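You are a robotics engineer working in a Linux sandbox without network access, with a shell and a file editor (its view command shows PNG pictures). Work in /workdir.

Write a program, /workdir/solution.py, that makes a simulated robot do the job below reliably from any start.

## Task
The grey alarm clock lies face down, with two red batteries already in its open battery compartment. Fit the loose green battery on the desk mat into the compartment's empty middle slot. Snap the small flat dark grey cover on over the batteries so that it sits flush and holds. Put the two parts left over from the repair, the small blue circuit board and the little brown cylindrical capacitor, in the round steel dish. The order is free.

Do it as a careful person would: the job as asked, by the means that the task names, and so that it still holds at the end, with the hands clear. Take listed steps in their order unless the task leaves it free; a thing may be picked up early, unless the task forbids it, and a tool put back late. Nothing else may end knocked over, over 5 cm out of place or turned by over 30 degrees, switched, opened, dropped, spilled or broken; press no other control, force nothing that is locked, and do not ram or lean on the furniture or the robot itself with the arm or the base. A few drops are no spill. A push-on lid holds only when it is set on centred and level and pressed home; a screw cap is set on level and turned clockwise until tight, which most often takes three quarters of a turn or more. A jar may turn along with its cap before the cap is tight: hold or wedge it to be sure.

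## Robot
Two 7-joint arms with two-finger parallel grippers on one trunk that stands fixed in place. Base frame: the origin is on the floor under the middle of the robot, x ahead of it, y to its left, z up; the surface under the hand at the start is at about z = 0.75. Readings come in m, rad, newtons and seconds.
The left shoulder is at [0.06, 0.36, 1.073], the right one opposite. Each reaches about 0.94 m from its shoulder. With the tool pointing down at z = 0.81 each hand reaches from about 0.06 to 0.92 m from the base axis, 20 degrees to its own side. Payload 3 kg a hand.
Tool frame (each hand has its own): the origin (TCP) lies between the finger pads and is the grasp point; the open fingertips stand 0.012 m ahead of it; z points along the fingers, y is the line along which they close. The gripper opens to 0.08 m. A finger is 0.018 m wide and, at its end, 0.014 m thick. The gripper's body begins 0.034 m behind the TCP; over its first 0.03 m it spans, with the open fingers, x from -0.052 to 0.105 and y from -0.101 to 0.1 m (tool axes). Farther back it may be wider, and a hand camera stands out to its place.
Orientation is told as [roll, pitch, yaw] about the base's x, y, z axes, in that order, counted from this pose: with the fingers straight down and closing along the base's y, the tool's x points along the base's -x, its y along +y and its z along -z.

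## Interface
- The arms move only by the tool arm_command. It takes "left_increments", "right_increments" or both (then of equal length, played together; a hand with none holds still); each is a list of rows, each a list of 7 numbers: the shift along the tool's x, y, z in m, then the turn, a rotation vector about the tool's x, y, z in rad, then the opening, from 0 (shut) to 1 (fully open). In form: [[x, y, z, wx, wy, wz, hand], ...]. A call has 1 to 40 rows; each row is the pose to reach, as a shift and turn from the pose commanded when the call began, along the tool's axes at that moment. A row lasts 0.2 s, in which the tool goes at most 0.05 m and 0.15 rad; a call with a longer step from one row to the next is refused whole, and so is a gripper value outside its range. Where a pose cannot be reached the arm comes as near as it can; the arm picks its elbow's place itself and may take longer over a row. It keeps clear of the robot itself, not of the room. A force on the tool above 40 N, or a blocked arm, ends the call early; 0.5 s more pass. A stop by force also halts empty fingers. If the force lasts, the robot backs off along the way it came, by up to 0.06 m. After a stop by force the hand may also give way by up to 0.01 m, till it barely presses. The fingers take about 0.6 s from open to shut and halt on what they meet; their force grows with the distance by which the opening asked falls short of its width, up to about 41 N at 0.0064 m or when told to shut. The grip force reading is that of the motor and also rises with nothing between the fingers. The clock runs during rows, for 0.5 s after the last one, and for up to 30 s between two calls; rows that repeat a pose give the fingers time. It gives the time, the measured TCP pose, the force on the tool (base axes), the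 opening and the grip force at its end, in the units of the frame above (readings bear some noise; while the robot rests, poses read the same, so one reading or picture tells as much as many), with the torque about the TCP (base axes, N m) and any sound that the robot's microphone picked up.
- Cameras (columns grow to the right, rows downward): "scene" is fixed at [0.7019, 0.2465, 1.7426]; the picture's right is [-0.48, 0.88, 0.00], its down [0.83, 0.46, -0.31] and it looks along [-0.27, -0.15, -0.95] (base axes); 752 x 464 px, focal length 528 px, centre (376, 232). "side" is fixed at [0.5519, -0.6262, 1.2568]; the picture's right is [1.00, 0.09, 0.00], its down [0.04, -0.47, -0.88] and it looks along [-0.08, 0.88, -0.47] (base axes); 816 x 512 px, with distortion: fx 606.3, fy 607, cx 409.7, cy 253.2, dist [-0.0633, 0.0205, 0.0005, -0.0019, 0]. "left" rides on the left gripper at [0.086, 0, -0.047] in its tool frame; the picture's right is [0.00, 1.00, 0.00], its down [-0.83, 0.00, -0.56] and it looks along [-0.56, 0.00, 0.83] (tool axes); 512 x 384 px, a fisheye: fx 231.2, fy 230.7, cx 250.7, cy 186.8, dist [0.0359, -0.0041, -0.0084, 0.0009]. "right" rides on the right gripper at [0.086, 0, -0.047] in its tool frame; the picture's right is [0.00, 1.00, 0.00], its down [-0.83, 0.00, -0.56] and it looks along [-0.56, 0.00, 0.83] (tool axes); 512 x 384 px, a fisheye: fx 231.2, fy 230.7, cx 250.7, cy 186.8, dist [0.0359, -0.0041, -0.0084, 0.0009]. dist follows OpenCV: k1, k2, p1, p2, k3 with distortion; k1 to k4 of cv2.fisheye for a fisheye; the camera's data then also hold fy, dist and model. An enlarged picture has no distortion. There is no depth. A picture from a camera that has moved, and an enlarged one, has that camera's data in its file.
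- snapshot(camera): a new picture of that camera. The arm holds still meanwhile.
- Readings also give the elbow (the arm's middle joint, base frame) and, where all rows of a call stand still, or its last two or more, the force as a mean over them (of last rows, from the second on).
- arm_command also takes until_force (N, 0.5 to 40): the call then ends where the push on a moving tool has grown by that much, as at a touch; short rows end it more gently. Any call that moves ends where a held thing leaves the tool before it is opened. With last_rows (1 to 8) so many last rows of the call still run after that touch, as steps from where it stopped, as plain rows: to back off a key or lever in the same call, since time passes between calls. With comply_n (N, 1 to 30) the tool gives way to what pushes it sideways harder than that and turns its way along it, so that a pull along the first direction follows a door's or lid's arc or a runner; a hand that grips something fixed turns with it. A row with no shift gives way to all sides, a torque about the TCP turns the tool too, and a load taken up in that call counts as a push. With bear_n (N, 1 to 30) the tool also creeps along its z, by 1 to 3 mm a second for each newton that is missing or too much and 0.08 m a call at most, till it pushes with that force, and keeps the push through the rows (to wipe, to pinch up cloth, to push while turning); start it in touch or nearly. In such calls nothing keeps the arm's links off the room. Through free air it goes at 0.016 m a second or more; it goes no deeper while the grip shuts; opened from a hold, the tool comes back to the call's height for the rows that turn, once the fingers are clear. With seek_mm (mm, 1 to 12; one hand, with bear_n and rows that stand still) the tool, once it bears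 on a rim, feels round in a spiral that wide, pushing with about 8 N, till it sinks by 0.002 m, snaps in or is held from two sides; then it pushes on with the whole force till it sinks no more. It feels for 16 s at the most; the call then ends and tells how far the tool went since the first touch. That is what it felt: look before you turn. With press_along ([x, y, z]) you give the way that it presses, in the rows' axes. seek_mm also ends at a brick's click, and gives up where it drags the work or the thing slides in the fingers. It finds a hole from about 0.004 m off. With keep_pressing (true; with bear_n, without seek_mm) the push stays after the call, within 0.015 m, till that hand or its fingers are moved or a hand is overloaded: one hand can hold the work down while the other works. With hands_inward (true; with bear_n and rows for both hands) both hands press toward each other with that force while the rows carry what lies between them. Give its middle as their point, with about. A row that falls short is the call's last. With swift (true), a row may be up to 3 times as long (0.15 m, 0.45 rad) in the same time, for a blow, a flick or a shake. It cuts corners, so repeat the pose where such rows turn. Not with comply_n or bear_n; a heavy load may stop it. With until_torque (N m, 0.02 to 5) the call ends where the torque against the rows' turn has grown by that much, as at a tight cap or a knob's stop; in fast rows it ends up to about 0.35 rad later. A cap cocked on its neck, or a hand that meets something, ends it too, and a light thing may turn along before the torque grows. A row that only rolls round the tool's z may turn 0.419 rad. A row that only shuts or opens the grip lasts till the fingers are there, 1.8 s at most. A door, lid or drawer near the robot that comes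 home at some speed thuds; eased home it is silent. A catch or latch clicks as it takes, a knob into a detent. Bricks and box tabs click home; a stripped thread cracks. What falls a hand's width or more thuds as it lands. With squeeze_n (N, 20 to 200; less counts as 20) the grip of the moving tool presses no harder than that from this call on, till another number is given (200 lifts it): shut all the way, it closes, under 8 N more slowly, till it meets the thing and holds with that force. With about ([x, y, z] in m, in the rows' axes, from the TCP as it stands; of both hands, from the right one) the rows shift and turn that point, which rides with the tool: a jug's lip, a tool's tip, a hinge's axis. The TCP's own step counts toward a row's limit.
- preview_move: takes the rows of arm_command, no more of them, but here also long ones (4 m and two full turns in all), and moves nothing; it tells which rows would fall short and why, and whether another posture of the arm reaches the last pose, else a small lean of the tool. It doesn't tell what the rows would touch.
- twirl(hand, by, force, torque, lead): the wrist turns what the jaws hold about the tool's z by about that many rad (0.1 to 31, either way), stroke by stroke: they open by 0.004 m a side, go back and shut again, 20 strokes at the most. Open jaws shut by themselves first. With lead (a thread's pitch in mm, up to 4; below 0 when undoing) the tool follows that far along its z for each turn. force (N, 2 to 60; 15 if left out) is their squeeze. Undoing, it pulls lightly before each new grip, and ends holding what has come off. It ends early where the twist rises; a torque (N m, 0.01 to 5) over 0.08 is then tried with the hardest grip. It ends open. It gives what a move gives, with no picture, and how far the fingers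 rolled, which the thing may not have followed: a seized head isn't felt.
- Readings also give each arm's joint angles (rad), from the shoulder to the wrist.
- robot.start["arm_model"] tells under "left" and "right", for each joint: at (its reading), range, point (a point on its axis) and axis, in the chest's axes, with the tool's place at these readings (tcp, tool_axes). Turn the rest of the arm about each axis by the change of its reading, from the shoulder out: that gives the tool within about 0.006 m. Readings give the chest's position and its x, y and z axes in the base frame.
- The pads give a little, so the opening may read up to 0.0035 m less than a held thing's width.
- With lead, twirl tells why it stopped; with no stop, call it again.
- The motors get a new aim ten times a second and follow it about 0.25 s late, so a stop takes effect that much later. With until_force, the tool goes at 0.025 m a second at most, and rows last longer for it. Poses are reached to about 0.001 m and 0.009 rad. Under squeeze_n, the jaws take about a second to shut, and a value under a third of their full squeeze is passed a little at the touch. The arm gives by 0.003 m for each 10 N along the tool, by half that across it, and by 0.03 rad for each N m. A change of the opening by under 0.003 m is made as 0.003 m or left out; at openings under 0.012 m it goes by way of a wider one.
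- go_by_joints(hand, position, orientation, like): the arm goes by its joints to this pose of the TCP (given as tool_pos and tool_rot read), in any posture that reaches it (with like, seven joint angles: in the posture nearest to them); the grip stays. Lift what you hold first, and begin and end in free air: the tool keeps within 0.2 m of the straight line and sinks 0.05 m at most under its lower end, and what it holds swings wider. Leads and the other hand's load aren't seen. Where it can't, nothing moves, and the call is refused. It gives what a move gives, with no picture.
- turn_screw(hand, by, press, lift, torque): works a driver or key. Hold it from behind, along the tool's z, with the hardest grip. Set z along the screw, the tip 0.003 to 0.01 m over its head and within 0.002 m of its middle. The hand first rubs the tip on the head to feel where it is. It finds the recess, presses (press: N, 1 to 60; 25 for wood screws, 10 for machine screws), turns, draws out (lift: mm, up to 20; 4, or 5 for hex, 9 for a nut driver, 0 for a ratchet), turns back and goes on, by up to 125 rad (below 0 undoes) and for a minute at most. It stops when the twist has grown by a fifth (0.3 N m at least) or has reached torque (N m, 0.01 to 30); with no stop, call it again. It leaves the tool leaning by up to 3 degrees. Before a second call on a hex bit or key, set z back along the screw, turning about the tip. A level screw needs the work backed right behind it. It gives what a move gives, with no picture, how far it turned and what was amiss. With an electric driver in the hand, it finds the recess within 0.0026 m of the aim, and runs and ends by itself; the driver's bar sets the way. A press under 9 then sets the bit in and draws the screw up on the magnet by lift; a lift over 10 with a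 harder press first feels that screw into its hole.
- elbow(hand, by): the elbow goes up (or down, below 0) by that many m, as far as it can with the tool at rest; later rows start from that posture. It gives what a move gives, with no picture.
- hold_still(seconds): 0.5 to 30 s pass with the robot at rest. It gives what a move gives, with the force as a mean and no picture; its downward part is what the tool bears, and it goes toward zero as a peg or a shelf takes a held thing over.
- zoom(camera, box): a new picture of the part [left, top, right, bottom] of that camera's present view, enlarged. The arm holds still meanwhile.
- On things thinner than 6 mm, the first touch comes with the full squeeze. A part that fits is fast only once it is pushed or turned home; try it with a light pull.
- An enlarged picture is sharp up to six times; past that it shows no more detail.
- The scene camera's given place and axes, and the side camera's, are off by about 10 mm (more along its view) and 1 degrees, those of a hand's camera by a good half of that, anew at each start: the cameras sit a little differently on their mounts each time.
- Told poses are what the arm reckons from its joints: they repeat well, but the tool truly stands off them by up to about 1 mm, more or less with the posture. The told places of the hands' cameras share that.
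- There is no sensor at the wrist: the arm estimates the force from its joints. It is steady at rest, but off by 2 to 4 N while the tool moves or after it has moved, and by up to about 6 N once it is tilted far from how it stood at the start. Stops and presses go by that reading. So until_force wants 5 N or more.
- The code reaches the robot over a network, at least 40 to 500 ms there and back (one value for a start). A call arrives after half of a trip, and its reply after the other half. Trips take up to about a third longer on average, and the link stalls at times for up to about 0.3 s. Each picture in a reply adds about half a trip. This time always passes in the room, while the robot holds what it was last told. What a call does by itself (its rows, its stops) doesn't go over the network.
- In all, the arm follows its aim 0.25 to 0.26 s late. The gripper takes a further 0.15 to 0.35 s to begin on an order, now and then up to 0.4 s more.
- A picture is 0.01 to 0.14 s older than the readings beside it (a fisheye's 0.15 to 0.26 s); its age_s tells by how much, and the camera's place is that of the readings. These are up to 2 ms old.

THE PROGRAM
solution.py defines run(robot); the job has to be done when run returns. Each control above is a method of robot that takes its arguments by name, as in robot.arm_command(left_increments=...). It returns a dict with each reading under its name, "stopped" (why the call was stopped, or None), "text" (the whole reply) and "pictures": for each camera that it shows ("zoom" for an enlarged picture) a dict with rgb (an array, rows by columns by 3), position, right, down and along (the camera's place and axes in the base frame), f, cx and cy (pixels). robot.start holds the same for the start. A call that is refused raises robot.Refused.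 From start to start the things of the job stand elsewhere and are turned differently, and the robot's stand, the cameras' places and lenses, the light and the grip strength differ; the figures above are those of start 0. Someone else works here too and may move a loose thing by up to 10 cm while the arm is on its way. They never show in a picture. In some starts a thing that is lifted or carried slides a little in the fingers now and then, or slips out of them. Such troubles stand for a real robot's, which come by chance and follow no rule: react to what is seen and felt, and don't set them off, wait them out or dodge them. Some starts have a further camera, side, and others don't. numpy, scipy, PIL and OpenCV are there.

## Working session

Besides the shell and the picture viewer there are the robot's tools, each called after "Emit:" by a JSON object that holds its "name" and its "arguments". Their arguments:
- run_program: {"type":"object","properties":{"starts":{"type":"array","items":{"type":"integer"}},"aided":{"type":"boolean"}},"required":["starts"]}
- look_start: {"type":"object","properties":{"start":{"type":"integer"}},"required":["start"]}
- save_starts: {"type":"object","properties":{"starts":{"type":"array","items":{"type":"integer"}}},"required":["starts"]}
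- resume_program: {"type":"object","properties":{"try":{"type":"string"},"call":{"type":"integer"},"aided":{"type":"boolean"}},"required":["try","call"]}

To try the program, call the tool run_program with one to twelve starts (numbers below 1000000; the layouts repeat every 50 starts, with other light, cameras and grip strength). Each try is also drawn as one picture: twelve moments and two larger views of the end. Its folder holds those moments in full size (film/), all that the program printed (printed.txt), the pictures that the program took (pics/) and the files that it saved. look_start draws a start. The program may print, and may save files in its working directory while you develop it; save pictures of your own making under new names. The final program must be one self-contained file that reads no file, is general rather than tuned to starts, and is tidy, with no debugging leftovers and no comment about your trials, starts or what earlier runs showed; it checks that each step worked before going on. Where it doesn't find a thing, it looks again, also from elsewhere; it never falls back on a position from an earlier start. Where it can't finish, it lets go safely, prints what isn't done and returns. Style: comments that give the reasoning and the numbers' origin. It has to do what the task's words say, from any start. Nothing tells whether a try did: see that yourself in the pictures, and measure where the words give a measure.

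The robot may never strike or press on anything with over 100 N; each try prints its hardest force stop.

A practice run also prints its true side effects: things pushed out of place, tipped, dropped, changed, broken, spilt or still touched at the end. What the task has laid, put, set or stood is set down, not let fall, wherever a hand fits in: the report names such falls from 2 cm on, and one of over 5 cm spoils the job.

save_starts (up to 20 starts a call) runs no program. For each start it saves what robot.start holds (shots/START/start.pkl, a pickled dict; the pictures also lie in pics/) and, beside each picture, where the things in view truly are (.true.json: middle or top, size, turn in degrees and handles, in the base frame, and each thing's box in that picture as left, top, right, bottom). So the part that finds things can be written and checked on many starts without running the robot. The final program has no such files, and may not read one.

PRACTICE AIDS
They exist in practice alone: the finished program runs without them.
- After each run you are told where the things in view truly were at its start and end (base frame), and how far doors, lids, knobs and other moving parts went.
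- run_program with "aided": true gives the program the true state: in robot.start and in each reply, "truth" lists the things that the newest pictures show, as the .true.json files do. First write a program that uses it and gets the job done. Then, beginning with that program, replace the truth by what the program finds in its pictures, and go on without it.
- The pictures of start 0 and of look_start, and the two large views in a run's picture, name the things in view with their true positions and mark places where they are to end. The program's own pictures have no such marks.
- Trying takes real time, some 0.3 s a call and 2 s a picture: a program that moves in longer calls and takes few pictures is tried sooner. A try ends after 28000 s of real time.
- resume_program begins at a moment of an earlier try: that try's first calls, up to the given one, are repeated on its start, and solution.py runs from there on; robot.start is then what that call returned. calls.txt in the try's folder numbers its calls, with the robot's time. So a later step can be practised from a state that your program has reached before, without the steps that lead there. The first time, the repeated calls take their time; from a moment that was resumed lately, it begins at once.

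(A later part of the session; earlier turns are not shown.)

Emit:
{"name": "run_program", "arguments": {"starts": [3152,3157,3162,3167,3172,3177,3182,3187,3192,3197]}}

```text
start 3152: the program ran to its end; ended at 400 s after 272 calls; force stops 0; side effects: none; picture: runs/058_start3152/film.png
truly, at the start (base frame, m): small battery middle [0.606, -0.016, 0.758], turned -75.0 degrees; centre clock battery slot top [0.653, 0.225, 0.779], turned -95.0 degrees; alarm clock middle [0.655, 0.246, 0.772], turned -95.0 degrees; salvaged circuit board middle [0.591, -0.19, 0.757], turned -101.0 degrees; steel parts dish middle [0.73, -0.1, 0.774], turned -90.0 degrees; capacitor middle [0.621, -0.091, 0.759], turned 53.0 degrees; range dial middle [0.531, 0.325, 0.783], turned to 135.0 degrees (shut 0.0, open 270.0); test lead plug middle [0.536, 0.29, 0.787], turned -5.0 degrees; test lead plug middle [0.535, 0.276, 0.787], turned -5.0 degrees; multimeter middle [0.531, 0.329, 0.766], turned -5.0 degrees; test probe middle [0.607, 0.321, 0.759], turned -88.0 degrees; ribbon cable middle [0.617, 0.246, 0.777], its own corners [[0.614, 0.254, 0.762], [0.614, 0.237, 0.762], [0.627, 0.237, 0.788], [0.628, 0.254, 0.788]], 53% lying open; small battery middle [0.641, 0.227, 0.785], turned -92.0 degrees; plastic jug middle [0.684, -0.363, 0.818], turned -10.0 degrees; clock circuit board middle [0.599, 0.239, 0.757], turned -90.0 degrees; small battery middle [0.664, 0.224, 0.785], turned -92.0 degrees
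truly, at the end (base frame, m): small battery middle [0.652, 0.228, 0.784], turned -95.0 degrees; centre clock battery slot top [0.652, 0.228, 0.779], turned -95.0 degrees; alarm clock middle [0.654, 0.249, 0.772], turned -95.0 degrees; salvaged circuit board middle [0.69, -0.165, 0.771], turned -178.0 degrees; steel parts dish middle [0.677, -0.159, 0.774], turned -91.0 degrees; capacitor middle [0.676, -0.116, 0.773], turned -87.0 degrees; range dial middle [0.531, 0.325, 0.783], turned to 135.0 degrees (shut 0.0, open 270.0); fine brush middle [0.586, 0.505, 0.756], turned -22.0 degrees; multimeter middle [0.531, 0.329, 0.766], turned -5.0 degrees; test lead plug middle [0.536, 0.29, 0.787], turned -5.0 degrees; test lead plug middle [0.535, 0.276, 0.787], turned -5.0 degrees; phone middle [0.573, 0.649, 0.758], turned -70.0 degrees; phone charger middle [0.547, 0.739, 0.818], turned -90.0 degrees; test probe middle [0.607, 0.321, 0.759], turned -88.0 degrees; travel adaptor middle [0.499, 0.736, 0.798], turned -90.0 degrees; test lead middle [0.475, 0.399, 0.694]
truly, parts that move: range dial turns from 0 (shut) to 270 (open) degrees: 135 at the start, 135 to 135 on the way, 135 at the end; menu mouse button slides from 0 (shut) to 1 (open) mm: -0 at the start, -0 to -0 on the way, -0 at the end; scroll wheel turns from 0 (shut) to 360 (open) degrees: -0 at the start, -0 to -0 on the way, -0 at the end; keypad enter key slides from 0 (shut) to 4 (open) mm: -0 at the start, -0 to -0 on the way, -0 at the end; monitor power button slides from 0 (shut) to 2 (open) mm: -0 at the start, -0 to -0 on the way, -0 at the end; keypad plus key slides from 0 (shut) to 4 (open) mm: -0 at the start, -0 to -0 on the way, -0 at the end; keypad period key slides from 0 (shut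) to 4 (open) mm: -0 at the start, -0 to -0 on the way, -0 at the end; keypad minus key slides from 0 (shut) to 4 (open) mm: -0 at the start, -0 to -0 on the way, -0 at the end
Setback with the capacitor: the fingers find no room round the capacitor

start 3157: the program ran to its end; ended at 381 s after 252 calls; force stops 0; side effects: none; picture: runs/058_start3157/film.png
truly, at the start (base frame, m): small battery middle [0.422, -0.079, 0.758], turned 76.0 degrees; centre clock battery slot top [0.553, 0.275, 0.779], turned -95.0 degrees; alarm clock middle [0.555, 0.296, 0.772], turned -95.0 degrees; salvaged circuit board middle [0.512, -0.112, 0.757], turned -1.0 degrees; steel parts dish middle [0.633, -0.03, 0.774], turned 0.0 degrees; capacitor middle [0.424, 0.06, 0.759], turned -180.0 degrees; plastic jug middle [0.584, -0.313, 0.818], turned -10.0 degrees; monitor power button middle [0.87, 0.023, 0.963], slid to -0.0 (shut 0.0, open 0.002); keypad enter key middle [0.618, 0.087, 0.782], slid to -0.0 (shut 0.0, open 0.004); keypad plus key middle [0.656, 0.086, 0.782], slid to -0.0 (shut 0.0, open 0.004); keypad minus key middle [0.684, 0.085, 0.782], slid to -0.0 (shut 0.0, open 0.004); test lead plug middle [0.436, 0.34, 0.787], turned -5.0 degrees; test lead plug middle [0.435, 0.327, 0.787], turned -5.0 degrees; keypad period key middle [0.609, 0.106, 0.782], slid to -0.0 (shut 0.0, open 0.004); centre battery spring middle [0.555, 0.299, 0.784], slid to -0.0 (shut 0.0, open 0.003); keypad three key middle [0.628, 0.106, 0.782], slid to -0.0 (shut 0.0, open 0.004)
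truly, at the end (base frame, m): small battery middle [0.553, 0.28, 0.784], turned -95.0 degrees; centre clock battery slot top [0.553, 0.28, 0.779], turned -95.0 degrees; alarm clock middle [0.555, 0.3, 0.772], turned -95.0 degrees; salvaged circuit board middle [0.649, -0.025, 0.771], turned -75.0 degrees; steel parts dish middle [0.633, -0.03, 0.774], turned 0.0 degrees; capacitor middle [0.608, -0.045, 0.773], turned 105.0 degrees; range dial middle [0.431, 0.375, 0.783], turned to 135.0 degrees (shut 0.0, open 270.0); test lead plug middle [0.436, 0.34, 0.787], turned -5.0 degrees; multimeter middle [0.431, 0.379, 0.766], turned -5.0 degrees; test lead plug middle [0.435, 0.327, 0.787], turned -5.0 degrees; fine brush middle [0.486, 0.555, 0.756], turned -22.0 degrees; test probe middle [0.507, 0.371, 0.759], turned -88.0 degrees; sys key middle [0.62, 0.471, 0.782], slid to -0.0 (shut 0.0, open 0.004); ctrl key middle [0.621, 0.494, 0.782], slid to -0.0 (shut 0.0, open 0.004); alt key middle [0.619, 0.447, 0.782], slid to -0.0 (shut 0.0, open 0.004); shift key middle [0.64, 0.484, 0.782], slid to -0.0 (shut 0.0, open 0.004)
truly, parts that move: monitor power button slides from 0 (shut) to 2 (open) mm: -0 at the start, -0 to -0 on the way, -0 at the end; keypad enter key slides from 0 (shut) to 4 (open) mm: -0 at the start, -0 to -0 on the way, -0 at the end; keypad plus key slides from 0 (shut) to 4 (open) mm: -0 at the start, -0 to -0 on the way, -0 at the end; keypad minus key slides from 0 (shut) to 4 (open) mm: -0 at the start, -0 to -0 on the way, -0 at the end; keypad period key slides from 0 (shut) to 4 (open) mm: -0 at the start, -0 to -0 on the way, -0 at the end; centre battery spring slides from 0 (shut) to 3 (open) mm: -0 at the start, -0 to 3 on the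 way, 1.2 at the end; keypad three key slides from 0 (shut) to 4 (open) mm: -0 at the start, -0 to -0 on the way, -0 at the end; range dial turns from 0 (shut) to 270 (open) degrees: 135 at the start, 135 to 135 on the way, 135 at the end

start 3162: the program ran to its end; ended at 510 s after 293 calls; force stops 0; side effects: none; picture: runs/058_start3162/film.png
truly, at the start (base frame, m): small battery middle [0.369, -0.109, 0.758], turned 93.0 degrees; centre clock battery slot top [0.553, 0.275, 0.779], turned -95.0 degrees; alarm clock middle [0.555, 0.296, 0.772], turned -95.0 degrees; salvaged circuit board middle [0.429, -0.077, 0.757], turned -36.0 degrees; steel parts dish middle [0.619, -0.054, 0.774], turned -71.0 degrees; capacitor middle [0.488, -0.011, 0.759], turned -108.0 degrees; centre battery spring middle [0.555, 0.299, 0.784], slid to -0.0 (shut 0.0, open 0.003); small battery middle [0.541, 0.277, 0.785], turned -92.0 degrees; small battery middle [0.564, 0.275, 0.785], turned -92.0 degrees; ribbon cable middle [0.517, 0.296, 0.777], its own corners [[0.514, 0.304, 0.762], [0.514, 0.287, 0.762], [0.527, 0.288, 0.788], [0.528, 0.305, 0.788]], 53% lying open; test lead plug middle [0.436, 0.34, 0.787], turned -5.0 degrees; test lead plug middle [0.435, 0.327, 0.787], turned -5.0 degrees; monitor power button middle [0.87, 0.023, 0.963], slid to -0.0 (shut 0.0, open 0.002); second alt key middle [0.615, 0.304, 0.782], slid to -0.0 (shut 0.0, open 0.004); space key middle [0.617, 0.375, 0.782], slid to -0.0 (shut 0.0, open 0.004); fn key middle [0.614, 0.28, 0.782], slid to -0.0 (shut 0.0, open 0.004)
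truly, at the end (base frame, m): small battery middle [0.551, 0.277, 0.784], turned -94.0 degrees; centre clock battery slot top [0.552, 0.277, 0.779], turned -94.0 degrees; alarm clock middle [0.554, 0.298, 0.772], turned -94.0 degrees; salvaged circuit board middle [0.554, -0.096, 0.771], turned -78.0 degrees; steel parts dish middle [0.535, -0.101, 0.774], turned -73.0 degrees; capacitor middle [0.514, -0.116, 0.773], turned 104.0 degrees; range dial middle [0.431, 0.375, 0.783], turned to 135.0 degrees (shut 0.0, open 270.0); test lead plug middle [0.436, 0.34, 0.787], turned -5.0 degrees; multimeter middle [0.431, 0.379, 0.766], turned -5.0 degrees; test lead plug middle [0.435, 0.327, 0.787], turned -5.0 degrees; fine brush middle [0.486, 0.555, 0.756], turned -22.0 degrees; test probe middle [0.507, 0.371, 0.759], turned -88.0 degrees; sys key middle [0.62, 0.471, 0.782], slid to -0.0 (shut 0.0, open 0.004); ctrl key middle [0.621, 0.494, 0.782], slid to -0.0 (shut 0.0, open 0.004); alt key middle [0.619, 0.447, 0.782], slid to -0.0 (shut 0.0, open 0.004); shift key middle [0.64, 0.484, 0.782], slid to -0.0 (shut 0.0, open 0.004)
truly, parts that move: centre battery spring slides from 0 (shut) to 3 (open) mm: -0 at the start, -0 to 3 on the way, 1.1 at the end; monitor power button slides from 0 (shut) to 2 (open) mm: -0 at the start, -0 to -0 on the way, -0 at the end; second alt key slides from 0 (shut) to 4 (open) mm: -0 at the start, -0 to -0 on the way, -0 at the end; space key slides from 0 (shut) to 4 (open) mm: -0 at the start, -0 to -0 on the way, -0 at the end; fn key slides from 0 (shut) to 4 (open) mm: -0 at the start, -0 to -0 on the way, -0 at the end; range dial turns from 0 (shut) to 270 (open) degrees: 135 at the start, 135 to 135 on the way,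 135 at the end; sys key slides from 0 (shut) to 4 (open) mm: -0 at the start, -0 to -0 on the way, -0 at the end; ctrl key slides from 0 (shut) to 4 (open) mm: -0 at the start, -0 to -0 on the way, -0 at the end
Setback with the capacitor: the capacitor is no longer where it was
Setback with the cover: stopped in row 3 (left hand): the held thing left the tool; the commanded pose is now the measured one

start 3167: the program ran to its end; ended at 423 s after 252 calls; force stops 0; side effects: none; picture: runs/058_start3167/film.png
truly, at the start (base frame, m): small battery middle [0.44, -0.141, 0.758], turned -106.0 degrees; centre clock battery slot top [0.553, 0.225, 0.779], turned -95.0 degrees; alarm clock middle [0.555, 0.246, 0.772], turned -95.0 degrees; salvaged circuit board middle [0.508, -0.169, 0.757], turned -120.0 degrees; steel parts dish middle [0.63, -0.1, 0.774], turned -90.0 degrees; capacitor middle [0.513, -0.02, 0.759], turned 64.0 degrees; monitor power button middle [0.87, -0.027, 0.963], slid to -0.0 (shut 0.0, open 0.002); space key middle [0.617, 0.325, 0.782], slid to -0.0 (shut 0.0, open 0.004); b key middle [0.636, 0.327, 0.782], slid to -0.0 (shut 0.0, open 0.004); v key middle [0.637, 0.346, 0.782], slid to -0.0 (shut 0.0, open 0.004); n key middle [0.636, 0.308, 0.782], slid to -0.0 (shut 0.0, open 0.004); c key middle [0.637, 0.365, 0.782], slid to -0.0 (shut 0.0, open 0.004); m key middle [0.635, 0.289, 0.782], slid to -0.0 (shut 0.0, open 0.004); g key middle [0.656, 0.336, 0.782], slid to -0.0 (shut 0.0, open 0.004); h key middle [0.655, 0.317, 0.782], slid to -0.0 (shut 0.0, open 0.004); alt key middle [0.619, 0.397, 0.782], slid to -0.0 (shut 0.0, open 0.004)
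truly, at the end (base frame, m): small battery middle [0.552, 0.225, 0.784], turned -95.0 degrees; centre clock battery slot top [0.552, 0.225, 0.779], turned -95.0 degrees; alarm clock middle [0.554, 0.246, 0.772], turned -95.0 degrees; salvaged circuit board middle [0.647, -0.097, 0.771], turned 100.0 degrees; steel parts dish middle [0.63, -0.1, 0.774], turned -90.0 degrees; capacitor middle [0.601, -0.097, 0.773], turned -81.0 degrees; fine brush middle [0.486, 0.505, 0.756], turned -22.0 degrees; range dial middle [0.431, 0.325, 0.783], turned to 135.0 degrees (shut 0.0, open 270.0); ctrl key middle [0.621, 0.444, 0.782], slid to -0.0 (shut 0.0, open 0.004); multimeter middle [0.431, 0.329, 0.766], turned -5.0 degrees; test lead plug middle [0.436, 0.29, 0.787], turned -5.0 degrees; sys key middle [0.62, 0.421, 0.782], slid to -0.0 (shut 0.0, open 0.004); alt key middle [0.619, 0.397, 0.782], slid to -0.0 (shut 0.0, open 0.004); test lead plug middle [0.435, 0.277, 0.787], turned -5.0 degrees; shift key middle [0.64, 0.434, 0.782], slid to -0.0 (shut 0.0, open 0.004); test probe middle [0.507, 0.321, 0.759], turned -88.0 degrees
truly, parts that move: monitor power button slides from 0 (shut) to 2 (open) mm: -0 at the start, -0 to -0 on the way, -0 at the end; space key slides from 0 (shut) to 4 (open) mm: -0 at the start, -0 to -0 on the way, -0 at the end; b key slides from 0 (shut) to 4 (open) mm: -0 at the start, -0 to -0 on the way, -0 at the end; v key slides from 0 (shut) to 4 (open) mm: -0 at the start, -0 to -0 on the way, -0 at the end; n key slides from 0 (shut) to 4 (open) mm: -0 at the start, -0 to -0 on the way, -0 at the end; c key slides from 0 (shut) to 4 (open) mm: -0 at the start, -0 to -0 on the way, -0 at the end; m key slides from 0 (shut) to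 4 (open) mm: -0 at the start, -0 to -0 on the way, -0 at the end; g key slides from 0 (shut) to 4 (open) mm: -0 at the start, -0 to -0 on the way, -0 at the end
Setback with the circuit board: the circuit board is no longer where it was

start 3172: the program ran to its end; ended at 403 s after 258 calls; force stops 0; side effects: none; picture: runs/058_start3172/film.png
truly, at the start (base frame, m): small battery middle [0.434, 0.022, 0.758], turned -127.0 degrees; centre clock battery slot top [0.603, 0.275, 0.779], turned -95.0 degrees; alarm clock middle [0.605, 0.296, 0.772], turned -95.0 degrees; salvaged circuit board middle [0.488, -0.156, 0.757], turned -81.0 degrees; steel parts dish middle [0.68, -0.05, 0.774], turned -90.0 degrees; capacitor middle [0.54, -0.017, 0.759], turned 123.0 degrees; test lead plug middle [0.486, 0.34, 0.787], turned -5.0 degrees; test lead plug middle [0.485, 0.326, 0.787], turned -5.0 degrees; range dial middle [0.481, 0.375, 0.783], turned to 135.0 degrees (shut 0.0, open 270.0); multimeter middle [0.481, 0.379, 0.766], turned -5.0 degrees; ribbon cable middle [0.567, 0.296, 0.777], its own corners [[0.564, 0.304, 0.762], [0.564, 0.287, 0.762], [0.577, 0.287, 0.788], [0.578, 0.304, 0.788]], 53% lying open; small battery middle [0.591, 0.277, 0.785], turned -92.0 degrees; test probe middle [0.557, 0.371, 0.759], turned -88.0 degrees; clock circuit board middle [0.549, 0.289, 0.757], turned -90.0 degrees; small battery middle [0.614, 0.274, 0.785], turned -92.0 degrees; plastic jug middle [0.634, -0.313, 0.818], turned -10.0 degrees
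truly, at the end (base frame, m): small battery middle [0.605, 0.275, 0.784], turned -94.0 degrees; centre clock battery slot top [0.605, 0.275, 0.779], turned -94.0 degrees; alarm clock middle [0.607, 0.296, 0.772], turned -94.0 degrees; salvaged circuit board middle [0.696, -0.048, 0.771], turned -78.0 degrees; steel parts dish middle [0.68, -0.05, 0.774], turned -90.0 degrees; capacitor middle [0.656, -0.064, 0.773], turned 102.0 degrees; range dial middle [0.481, 0.375, 0.783], turned to 135.0 degrees (shut 0.0, open 270.0); test lead plug middle [0.486, 0.34, 0.787], turned -5.0 degrees; multimeter middle [0.481, 0.379, 0.766], turned -5.0 degrees; test lead plug middle [0.485, 0.326, 0.787], turned -5.0 degrees; fine brush middle [0.536, 0.555, 0.756], turned -22.0 degrees; test probe middle [0.557, 0.371, 0.759], turned -88.0 degrees; sys key middle [0.67, 0.47, 0.782], slid to -0.0 (shut 0.0, open 0.004); ctrl key middle [0.671, 0.494, 0.782], slid to -0.0 (shut 0.0, open 0.004); alt key middle [0.669, 0.447, 0.782], slid to -0.0 (shut 0.0, open 0.004); ribbon cable middle [0.569, 0.296, 0.778], its own corners [[0.566, 0.304, 0.762], [0.566, 0.287, 0.762], [0.579, 0.287, 0.788], [0.58, 0.304, 0.788]], 50% lying open
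truly, parts that move: range dial turns from 0 (shut) to 270 (open) degrees: 135 at the start, 135 to 135 on the way, 135 at the end; sys key slides from 0 (shut) to 4 (open) mm: -0 at the start, -0 to -0 on the way, -0 at the end; ctrl key slides from 0 (shut) to 4 (open) mm: -0 at the start, -0 to -0 on the way, -0 at the end; monitor power button slides from 0 (shut) to 2 (open) mm: -0 at the start, -0 to -0 on the way, -0 at the end; keypad plus key slides from 0 (shut) to 4 (open) mm: -0 at the start, -0 to -0 on the way, -0 at the end; menu mouse button slides from 0 (shut) to 1 (open) mm: -0 at the start, -0 to -0 on the way, -0 at the end; scroll wheel turns from 0 (shut) to 360 (open) degrees: -0 at the start, -0 to -0 on the way, -0 at the end; keypad enter key slides from 0 (shut) to 4 (open) mm: -0 at the start, -0 to -0 on the way, -0 at the end
Setback with the circuit board: the circuit board is no longer where it was

start 3177: the program ran to its end; ended at 374 s after 237 calls; force stops 0; side effects: none; picture: runs/058_start3177/film.png
truly, at the start (base frame, m): small battery middle [0.422, -0.116, 0.758], turned 85.0 degrees; centre clock battery slot top [0.553, 0.225, 0.779], turned -95.0 degrees; alarm clock middle [0.555, 0.246, 0.772], turned -95.0 degrees; salvaged circuit board middle [0.379, -0.118, 0.757], turned 84.0 degrees; steel parts dish middle [0.63, -0.1, 0.774], turned -90.0 degrees; capacitor middle [0.411, -0.053, 0.759], turned -49.0 degrees; monitor power button middle [0.87, -0.027, 0.963], slid to -0.0 (shut 0.0, open 0.002); alt key middle [0.619, 0.397, 0.782], slid to -0.0 (shut 0.0, open 0.004); sys key middle [0.62, 0.42, 0.782], slid to -0.0 (shut 0.0, open 0.004); ctrl key middle [0.621, 0.444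, 0.782], slid to -0.0 (shut 0.0, open 0.004); x key middle [0.638, 0.384, 0.782], slid to -0.0 (shut 0.0, open 0.004); space key middle [0.617, 0.325, 0.782], slid to -0.0 (shut 0.0, open 0.004); z key middle [0.639, 0.403, 0.782], slid to -0.0 (shut 0.0, open 0.004); c key middle [0.638, 0.365, 0.782], slid to -0.0 (shut 0.0, open 0.004); v key middle [0.637, 0.346, 0.782], slid to -0.0 (shut 0.0, open 0.004); shift key middle [0.64, 0.434, 0.782], slid to -0.0 (shut 0.0, open 0.004)
truly, at the end (base frame, m): small battery middle [0.555, 0.234, 0.784], turned -95.0 degrees; centre clock battery slot top [0.554, 0.234, 0.779], turned -95.0 degrees; alarm clock middle [0.556, 0.254, 0.772], turned -95.0 degrees; salvaged circuit board middle [0.643, -0.1, 0.771], turned 9.0 degrees; steel parts dish middle [0.63, -0.1, 0.774], turned -90.0 degrees; capacitor middle [0.635, -0.127, 0.773], turned -80.0 degrees; fine brush middle [0.486, 0.505, 0.756], turned -22.0 degrees; range dial middle [0.431, 0.325, 0.783], turned to 135.0 degrees (shut 0.0, open 270.0); ctrl key middle [0.621, 0.444, 0.782], slid to -0.0 (shut 0.0, open 0.004); multimeter middle [0.431, 0.329, 0.766], turned -5.0 degrees; test lead plug middle [0.436, 0.29, 0.787], turned -5.0 degrees; sys key middle [0.62, 0.42, 0.782], slid to -0.0 (shut 0.0, open 0.004); alt key middle [0.62, 0.397, 0.782], slid to -0.0 (shut 0.0, open 0.004); test lead plug middle [0.435, 0.276, 0.787], turned -5.0 degrees; test probe middle [0.507, 0.321, 0.759], turned -88.0 degrees; shift key middle [0.64, 0.434, 0.782], slid to -0.0 (shut 0.0, open 0.004)
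truly, parts that move: monitor power button slides from 0 (shut) to 2 (open) mm: -0 at the start, -0 to -0 on the way, -0 at the end; alt key slides from 0 (shut) to 4 (open) mm: -0 at the start, -0 to -0 on the way, -0 at the end; sys key slides from 0 (shut) to 4 (open) mm: -0 at the start, -0 to -0 on the way, -0 at the end; ctrl key slides from 0 (shut) to 4 (open) mm: -0 at the start, -0 to -0 on the way, -0 at the end; x key slides from 0 (shut) to 4 (open) mm: -0 at the start, -0 to -0 on the way, -0 at the end; space key slides from 0 (shut) to 4 (open) mm: -0 at the start, -0 to -0 on the way, -0 at the end; z key slides from 0 (shut) to 4 (open) mm: -0 at the start, -0 to -0 on the way, -0 at the end; c key slides from 0 (shut) to 4 (open) mm: -0 at the start, -0 to -0 on the way, -0 at the end

start 3182: the program ran to its end; ended at 401 s after 238 calls; force stops 0; side effects: none; picture: runs/058_start3182/film.png
truly, at the start (base frame, m): small battery middle [0.443, -0.161, 0.758], turned -127.0 degrees; centre clock battery slot top [0.603, 0.225, 0.779], turned -95.0 degrees; alarm clock middle [0.605, 0.246, 0.772], turned -95.0 degrees; salvaged circuit board middle [0.536, -0.202, 0.757], turned -141.0 degrees; steel parts dish middle [0.691, -0.098, 0.774], turned -92.0 degrees; capacitor middle [0.572, -0.076, 0.759], turned -135.0 degrees; test lead plug middle [0.486, 0.29, 0.787], turned -5.0 degrees; test lead plug middle [0.485, 0.276, 0.787], turned -5.0 degrees; range dial middle [0.481, 0.325, 0.783], turned to 135.0 degrees (shut 0.0, open 270.0); ribbon cable middle [0.567, 0.246, 0.777], its own corners [[0.564, 0.254, 0.762], [0.564, 0.237, 0.762], [0.577, 0.237, 0.788], [0.578, 0.254, 0.788]], 53% lying open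; small battery middle [0.591, 0.227, 0.785], turned -92.0 degrees; small battery middle [0.614, 0.224, 0.785], turned -92.0 degrees; space key middle [0.667, 0.325, 0.782], slid to -0.0 (shut 0.0, open 0.004); test probe middle [0.557, 0.321, 0.759], turned -88.0 degrees; multimeter middle [0.481, 0.329, 0.766], turned -5.0 degrees; second alt key middle [0.665, 0.254, 0.782], slid to -0.0 (shut 0.0, open 0.004)
truly, at the end (base frame, m): small battery middle [0.603, 0.223, 0.784], turned -96.0 degrees; centre clock battery slot top [0.603, 0.223, 0.779], turned -95.0 degrees; alarm clock middle [0.605, 0.244, 0.772], turned -95.0 degrees; salvaged circuit board middle [0.708, -0.097, 0.771], turned 97.0 degrees; steel parts dish middle [0.691, -0.098, 0.774], turned -92.0 degrees; capacitor middle [0.664, -0.113, 0.773], turned 98.0 degrees; fine brush middle [0.536, 0.505, 0.756], turned -22.0 degrees; range dial middle [0.481, 0.325, 0.783], turned to 135.0 degrees (shut 0.0, open 270.0); multimeter middle [0.481, 0.329, 0.766], turned -5.0 degrees; test lead plug middle [0.486, 0.29, 0.787], turned -5.0 degrees; test lead plug middle [0.485, 0.276, 0.787], turned -5.0 degrees; test probe middle [0.557, 0.321, 0.759], turned -88.0 degrees; phone middle [0.523, 0.649, 0.758], turned -70.0 degrees; ctrl key middle [0.671, 0.444, 0.782], slid to -0.0 (shut 0.0, open 0.004); phone charger middle [0.497, 0.739, 0.818], turned -90.0 degrees; sys key middle [0.67, 0.42, 0.782], slid to -0.0 (shut 0.0, open 0.004)
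truly, parts that move: range dial turns from 0 (shut) to 270 (open) degrees: 135 at the start, 135 to 135 on the way, 135 at the end; space key slides from 0 (shut) to 4 (open) mm: -0 at the start, -0 to -0 on the way, -0 at the end; second alt key slides from 0 (shut) to 4 (open) mm: -0 at the start, -0 to -0 on the way, -0 at the end; computer power button slides from 0 (shut) to 2 (open) mm: -0 at the start, -0 to -0 on the way, -0 at the end; menu mouse button slides from 0 (shut) to 1 (open) mm: -0 at the start, -0 to -0 on the way, -0 at the end; keypad enter key slides from 0 (shut) to 4 (open) mm: -0 at the start, -0 to -0 on the way, -0 at the end; scroll wheel turns from 0 (shut) to 360 (open) degrees: -0 at the start, -0 to -0 on the way, -0 at the end; monitor power button slides from 0 (shut) to 2 (open) mm: -0 at the start, -0 to -0 on the way, -0 at the end

start 3187: the program ran to its end; ended at 406 s after 231 calls; force stops 0; side effects: none; picture: runs/058_start3187/film.png
truly, at the start (base frame, m): small battery middle [0.512, -0.192, 0.758], turned -130.0 degrees; centre clock battery slot top [0.603, 0.225, 0.779], turned -95.0 degrees; alarm clock middle [0.605, 0.246, 0.772], turned -95.0 degrees; salvaged circuit board middle [0.441, -0.157, 0.757], turned 91.0 degrees; steel parts dish middle [0.668, -0.142, 0.774], turned -113.0 degrees; capacitor middle [0.526, -0.05, 0.759], turned -79.0 degrees; plastic jug middle [0.634, -0.363, 0.818], turned -10.0 degrees; test lead plug middle [0.485, 0.276, 0.787], turned -5.0 degrees; test lead plug middle [0.486, 0.29, 0.787], turned -5.0 degrees; computer power button middle [0.705, -0.503, 1.121], slid to -0.0 (shut 0.0, open 0.002); small battery middle [0.591, 0.227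, 0.785], turned -92.0 degrees; ribbon cable middle [0.567, 0.246, 0.777], its own corners [[0.564, 0.254, 0.762], [0.564, 0.237, 0.762], [0.577, 0.237, 0.788], [0.578, 0.254, 0.788]], 53% lying open; range dial middle [0.481, 0.325, 0.783], turned to 135.0 degrees (shut 0.0, open 270.0); flat brush middle [0.579, 0.156, 0.774], turned 171.0 degrees; small battery middle [0.614, 0.224, 0.785], turned -92.0 degrees; test probe middle [0.474, 0.151, 0.759], turned 79.0 degrees
truly, at the end (base frame, m): small battery middle [0.604, 0.228, 0.784], turned -95.0 degrees; centre clock battery slot top [0.604, 0.228, 0.779], turned -95.0 degrees; alarm clock middle [0.606, 0.249, 0.772], turned -95.0 degrees; salvaged circuit board middle [0.687, -0.153, 0.771], turned -86.0 degrees; steel parts dish middle [0.669, -0.142, 0.774], turned -113.0 degrees; capacitor middle [0.643, -0.154, 0.773], turned 94.0 degrees; range dial middle [0.481, 0.325, 0.783], turned to 135.0 degrees (shut 0.0, open 270.0); fine brush middle [0.536, 0.505, 0.756], turned -22.0 degrees; multimeter middle [0.481, 0.329, 0.766], turned -5.0 degrees; test lead plug middle [0.486, 0.29, 0.787], turned -5.0 degrees; test lead plug middle [0.485, 0.276, 0.787], turned -5.0 degrees; test probe middle [0.557, 0.321, 0.759], turned -88.0 degrees; phone middle [0.523, 0.649, 0.758], turned -70.0 degrees; computer power button middle [0.705, -0.503, 1.121], slid to -0.0 (shut 0.0, open 0.002); ctrl key middle [0.671, 0.444, 0.782], slid to -0.0 (shut 0.0, open 0.004); phone charger middle [0.497, 0.739, 0.818], turned -90.0 degrees
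truly, parts that move: computer power button slides from 0 (shut) to 2 (open) mm: -0 at the start, -0 to -0 on the way, -0 at the end; range dial turns from 0 (shut) to 270 (open) degrees: 135 at the start, 135 to 135 on the way, 135 at the end; menu mouse button slides from 0 (shut) to 1 (open) mm: -0 at the start, -0 to -0 on the way, -0 at the end; keypad enter key slides from 0 (shut) to 4 (open) mm: -0 at the start, -0 to -0 on the way, -0 at the end; scroll wheel turns from 0 (shut) to 360 (open) degrees: -0 at the start, -0 to -0 on the way, -0 at the end; monitor power button slides from 0 (shut) to 2 (open) mm: -0 at the start, -0 to -0 on the way, -0 at the end; keypad plus key slides from 0 (shut) to 4 (open) mm: -0 at the start, -0 to -0 on the way, -0 at the end; keypad minus key slides from 0 (shut) to 4 (open) mm: -0 at the start, -0 to -0 on the way, -0 at the end

start 3192: the program ran to its end; ended at 425 s after 250 calls; force stops 0; side effects: none; picture: runs/058_start3192/film.png
truly, at the start (base frame, m): small battery middle [0.452, -0.055, 0.758], turned -174.0 degrees; centre clock battery slot top [0.603, 0.175, 0.779], turned -95.0 degrees; alarm clock middle [0.605, 0.196, 0.772], turned -95.0 degrees; salvaged circuit board middle [0.554, -0.233, 0.757], turned -78.0 degrees; steel parts dish middle [0.714, -0.184, 0.774], turned -88.0 degrees; capacitor middle [0.578, -0.166, 0.759], turned 78.0 degrees; test lead plug middle [0.485, 0.226, 0.787], turned -5.0 degrees; test lead plug middle [0.486, 0.24, 0.787], turned -5.0 degrees; range dial middle [0.481, 0.275, 0.783], turned to 135.0 degrees (shut 0.0, open 270.0); small battery middle [0.591, 0.177, 0.785], turned -92.0 degrees; ribbon cable middle [0.567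, 0.196, 0.777], its own corners [[0.564, 0.204, 0.762], [0.564, 0.187, 0.762], [0.577, 0.187, 0.788], [0.578, 0.204, 0.788]], 53% lying open; small battery middle [0.614, 0.174, 0.785], turned -92.0 degrees; multimeter middle [0.481, 0.279, 0.766], turned -5.0 degrees; clock circuit board middle [0.549, 0.189, 0.757], turned -90.0 degrees; test probe middle [0.557, 0.271, 0.759], turned -88.0 degrees; second alt key middle [0.665, 0.204, 0.782], slid to -0.0 (shut 0.0, open 0.004)
truly, at the end (base frame, m): small battery middle [0.602, 0.175, 0.784], turned -95.0 degrees; centre clock battery slot top [0.602, 0.175, 0.779], turned -95.0 degrees; alarm clock middle [0.604, 0.196, 0.772], turned -95.0 degrees; salvaged circuit board middle [0.732, -0.184, 0.771], turned -90.0 degrees; steel parts dish middle [0.714, -0.184, 0.774], turned -88.0 degrees; capacitor middle [0.688, -0.175, 0.773], turned -90.0 degrees; fine brush middle [0.536, 0.455, 0.756], turned -22.0 degrees; phone charger middle [0.497, 0.689, 0.818], turned -90.0 degrees; phone middle [0.523, 0.599, 0.758], turned -70.0 degrees; lamp adaptor middle [0.531, 0.689, 0.822], turned -90.0 degrees; travel adaptor middle [0.449, 0.686, 0.798], turned -90.0 degrees; range dial middle [0.481, 0.275, 0.783], turned to 135.0 degrees (shut 0.0, open 270.0); lamp lead middle [0.576, 0.685, 0.812]; multimeter middle [0.481, 0.279, 0.766], turned -5.0 degrees; computer power button middle [0.705, -0.553, 1.121], slid to -0.0 (shut 0.0, open 0.002); test lead plug middle [0.486, 0.24, 0.787], turned -5.0 degrees
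truly, parts that move: range dial turns from 0 (shut) to 270 (open) degrees: 135 at the start, 135 to 135 on the way, 135 at the end; second alt key slides from 0 (shut) to 4 (open) mm: -0 at the start, -0 to -0 on the way, -0 at the end; menu mouse button slides from 0 (shut) to 1 (open) mm: -0 at the start, -0 to -0 on the way, -0 at the end; keypad enter key slides from 0 (shut) to 4 (open) mm: -0 at the start, -0 to -0 on the way, -0 at the end; keypad period key slides from 0 (shut) to 4 (open) mm: -0 at the start, -0 to -0 on the way, -0 at the end; main mouse button slides from 0 (shut) to 1 (open) mm: -0 at the start, -0 to -0 on the way, -0 at the end; scroll wheel turns from 0 (shut) to 360 (open) degrees: -0 at the start, -0 to -0 on the way, -0 at the end; monitor power button slides from 0 (shut) to 2 (open) mm: -0 at the start, -0 to -0 on the way, -0 at the end

start 3197: the program ran to its end; ended at 408 s after 241 calls; force stops 0; side effects: none; picture: runs/058_start3197/film.png
truly, at the start (base frame, m): small battery middle [0.577, -0.07, 0.758], turned -75.0 degrees; centre clock battery slot top [0.653, 0.225, 0.779], turned -95.0 degrees; alarm clock middle [0.655, 0.246, 0.772], turned -95.0 degrees; salvaged circuit board middle [0.485, -0.144, 0.757], turned 103.0 degrees; steel parts dish middle [0.73, -0.128, 0.774], turned 153.0 degrees; capacitor middle [0.474, -0.066, 0.759], turned -54.0 degrees; test lead plug middle [0.536, 0.29, 0.787], turned -5.0 degrees; test lead plug middle [0.535, 0.276, 0.787], turned -5.0 degrees; range dial middle [0.531, 0.325, 0.783], turned to 135.0 degrees (shut 0.0, open 270.0); multimeter middle [0.531, 0.329, 0.766], turned -5.0 degrees; ribbon cable middle [0.617, 0.246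, 0.777], its own corners [[0.614, 0.254, 0.762], [0.614, 0.237, 0.762], [0.627, 0.237, 0.788], [0.628, 0.254, 0.788]], 53% lying open; plastic jug middle [0.684, -0.363, 0.818], turned -10.0 degrees; test probe middle [0.607, 0.321, 0.759], turned -88.0 degrees; small battery middle [0.641, 0.227, 0.785], turned -92.0 degrees; clock circuit board middle [0.599, 0.239, 0.757], turned -90.0 degrees; menu mouse button middle [0.635, 0.044, 0.775], slid to -0.0 (shut 0.0, open 0.001)
truly, at the end (base frame, m): small battery middle [0.652, 0.229, 0.784], turned -95.0 degrees; centre clock battery slot top [0.653, 0.229, 0.779], turned -94.0 degrees; alarm clock middle [0.655, 0.249, 0.772], turned -94.0 degrees; salvaged circuit board middle [0.749, -0.125, 0.771], turned 94.0 degrees; steel parts dish middle [0.73, -0.128, 0.774], turned 153.0 degrees; capacitor middle [0.703, -0.121, 0.773], turned -86.0 degrees; range dial middle [0.531, 0.325, 0.783], turned to 135.0 degrees (shut 0.0, open 270.0); fine brush middle [0.586, 0.505, 0.756], turned -22.0 degrees; multimeter middle [0.531, 0.329, 0.766], turned -5.0 degrees; test lead plug middle [0.536, 0.29, 0.787], turned -5.0 degrees; test lead plug middle [0.535, 0.276, 0.787], turned -5.0 degrees; phone middle [0.573, 0.649, 0.758], turned -70.0 degrees; phone charger middle [0.547, 0.739, 0.818], turned -90.0 degrees; test probe middle [0.607, 0.321, 0.759], turned -88.0 degrees; travel adaptor middle [0.499, 0.736, 0.798], turned -90.0 degrees; test lead middle [0.475, 0.399, 0.694]
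truly, parts that move: range dial turns from 0 (shut) to 270 (open) degrees: 135 at the start, 135 to 135 on the way, 135 at the end; menu mouse button slides from 0 (shut) to 1 (open) mm: -0 at the start, -0 to -0 on the way, -0 at the end; scroll wheel turns from 0 (shut) to 360 (open) degrees: -0 at the start, -0 to -0 on the way, -0 at the end; keypad enter key slides from 0 (shut) to 4 (open) mm: -0 at the start, -0 to -0 on the way, -0 at the end; monitor power button slides from 0 (shut) to 2 (open) mm: -0 at the start, -0 to -0 on the way, -0 at the end; keypad plus key slides from 0 (shut) to 4 (open) mm: -0 at the start, -0 to -0 on the way, -0 at the end; keypad period key slides from 0 (shut) to 4 (open) mm: -0 at the start, -0 to -0 on the way, -0 at the end; keypad minus key slides from 0 (shut) to 4 (open) mm: -0 at the start, -0 to -0 on the way, -0 at the end
```

```bash
cd /workdir; md5sum solution.py; python3 dev/endcheck.py 058; ls tmp/end.png
```

```text
5e9cfd61f1d129f04cb5862c89098d7b  solution.py
tmp/end.png
```

View /workdir/tmp/end.png

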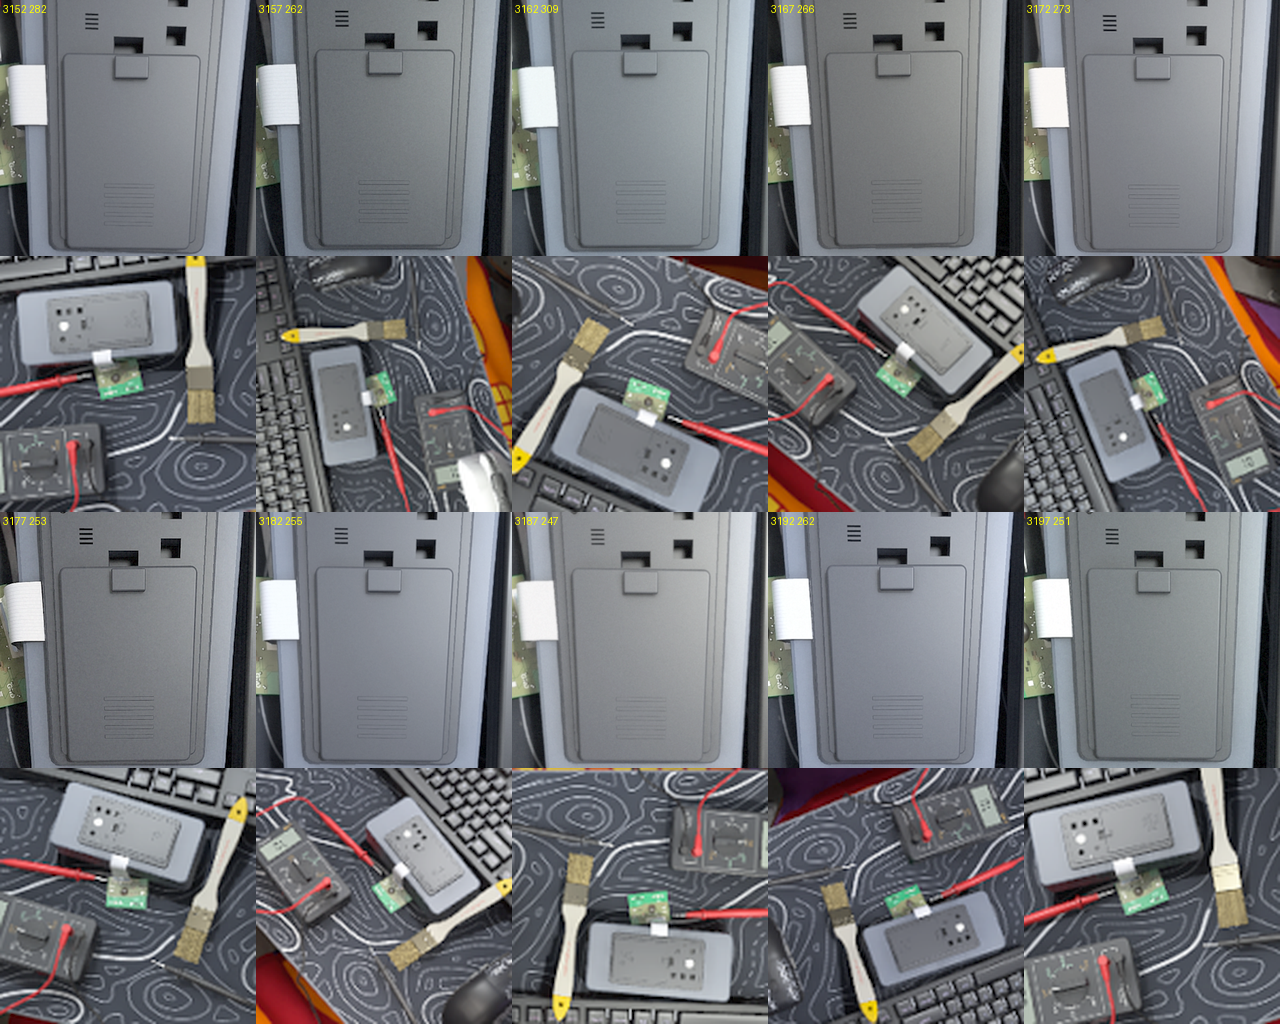

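```bash
cd /workdir; ls -d */ | head -30; ls -d */058* 2>/dev/null | head -12; for d in $(ls -d */058* 2>/dev/null); do echo "== $d"; cat $d/printed.txt | head -30; done
```

```text
dev/
pics/
runs/
shots/
src/
start0/
tmp/
runs/058_start3152
runs/058_start3157
runs/058_start3162
runs/058_start3167
runs/058_start3172
runs/058_start3177
runs/058_start3182
runs/058_start3187
runs/058_start3192
runs/058_start3197
== runs/058_start3152
Setback with the capacitor: the fingers find no room round the capacitor
== runs/058_start3157
== runs/058_start3162
Setback with the capacitor: the capacitor is no longer where it was
Setback with the cover: stopped in row 3 (left hand): the held thing left the tool; the commanded pose is now the measured one
== runs/058_start3167
Setback with the circuit board: the circuit board is no longer where it was
== runs/058_start3172
Setback with the circuit board: the circuit board is no longer where it was
== runs/058_start3177
== runs/058_start3182
== runs/058_start3187
== runs/058_start3192
== runs/058_start3197
```

```bash
cd /workdir; wc -l solution.py; grep -n "^def \|^class \|    def " solution.py
```

```text
1298 solution.py
40:def heading(angle):
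45:def level_axes(yaw):
50:def wrap(angle, about=0.0, period=2 * np.pi):
55:def at_height(point, z):
59:def apart(one, other):
64:def tool_axes(yaw, pitch=0.0, roll=0.0):
71:class View:
74:    def __init__(self, rgb, position, axes, f, centre):
78:    def of(cls, picture):
83:    def corrected(self, error):
88:    def project(self, points):
93:    def on_plane(self, pixels, z):
100:class Plan:
107:    def __init__(self, view, centre, reach, scale, yaw=0.0):
116:    def point(self, pixels):
122:def colours(rgb):
139:def white_balance(rgb):
149:def mat_matches(views, centre):
174:def mount_error(views, centre):
187:    def gaps(unknowns):
192:    def misfit(unknowns, damping):
203:class Setback(Exception):
207:class Hand:
210:    def __init__(self, robot, side):
228:    def measured(self):
233:    def bearing(self, point):
238:    def easy_yaw(self, point):
242:    def facing(self, point):
246:    def in_line(self, yaw, point):
250:    def order(self, control, **arguments):
257:    def follow(self, goal, opening=None, step=0.04, hold=0, **options):
262:        def lean(pose):
284:    def move(self, pos, yaw=None, pitch=0.0, roll=0.0, **options):
291:    def settle(self, pos, yaw, pitch=0.0, roll=0.0, **options):
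304:    def rise(self, z, **options):
310:    def park(self):
316:    def untwist(self):
325:    def set_opening(self, opening):
329:    def touch(self, z, beyond=0.007):
342:    def picture(self, point, radius):
361:    def look(self, point, distance, radius, yaw, pitch=rad(16)):
369:        def strain(turn):
380:    def calibration_views(self, spot):
410:def disc(size, scale):
415:def patches(plan, mask, gap):
428:def cut_out(view, pos, yaw, along, across):
435:def gold_heading(view, patch):
443:def likeness(size, true_size):
448:def nearer(view, pos, zoom):
456:def find_battery(view, centre, reach, scale):
467:def find_board(view, centre, reach, scale):
483:def find_capacitor(view, centre, reach, scale):
508:def slopes(plan, blur, limit):
516:def find_dish(view, centre, reach, scale):
522:    def roundness(z, inner, outer, limit):
536:def best_rectangle(view, centre, size, reach, scale, yaws, rate):
551:        def shifted(image, x, y):
562:def cover_drawing(along, across, blur):
564:    def line(off, on, length):
575:def find_cover(view, centre, reach, scale):
579:    def best(spot, reach, blur, yaws, zooms):
611:def find_leaning_cover(view, centre, facing, tilt):
619:def find_compartment(view, centre, reach, scale):
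637:def raised_points(view, other, centre, least):
676:def footprint(thing, length, width):
682:def grasps(kind, thing, shift):
697:def room(grasp, obstacles, shift=0.0):
704:class Desk:
707:    def __init__(self):
714:class Worker(Hand):
717:    def __init__(self, robot, side, desk):
726:    def survey(self, shift=0.0, yaw=0.0):
731:    def sightings(self, kind, views):
741:    def prepare(self):
759:    def leads(self, kind):
771:    def spot(self, kind, near, reach):
776:    def close_look(self, kind, lead):
795:    def locate(self, kind):
804:    def glance(self, kind, thing, radius, play=0.009):
819:    def obstacles(self, kind, thing, floor):
833:    def feel(self, point, yaw):
840:    def bear(self, point, push, **options):
845:    def drag(self, point, yaw, shift):
854:    def make_room(self, kind, thing, floor, obstacles):
867:    def pick(self, kind, thing, shift=0.0, yaw_near=None):
908:    def clear_of_dish(self, thing):
916:    def holding(self):
921:    def carry(self, point, yaw):
926:    def unload(self):
930:    def release(self, gap=0.006):
938:    def set_down(self, pose):
944:    def let_go(self):
961:def in_dish(thing, dish):
965:def free_place(dish, yaw, length, width, occupied):
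974:def dish_yaw(hand, dish):
979:def slide_dish(hand, dish, part):
999:def put_in_dish(hand, kind):
1030:def along(slot, distance, z):
1035:def approach_slot(hand, slot, yaw):
1041:def put_battery_aside(hand):
1046:    def ease(place):
1053:def fetch_battery(hand):
1064:def raised_end(hand, battery):
1072:def take_battery_out(hand):
1080:def take_battery(hand):
1100:def lay_battery(hand):
1122:def battery_in_slot(hand):
1139:def pinch(hand, slot, push):
1148:    def stance(width, roll, z=RIM_Z - push / STIFFNESS):
1160:def press_battery(hand, slot):
1171:def fit_battery(hand):
1192:def cover_in_place(cover, slot):
1198:def lay_cover(hand, cover):
1213:def press_cover(hand, slot):
1226:def lay_cover_flat(hand):
1238:def fit_cover(hand):
1261:def attempt(name, hand, other, step, tries):
1278:def run(robot):
```

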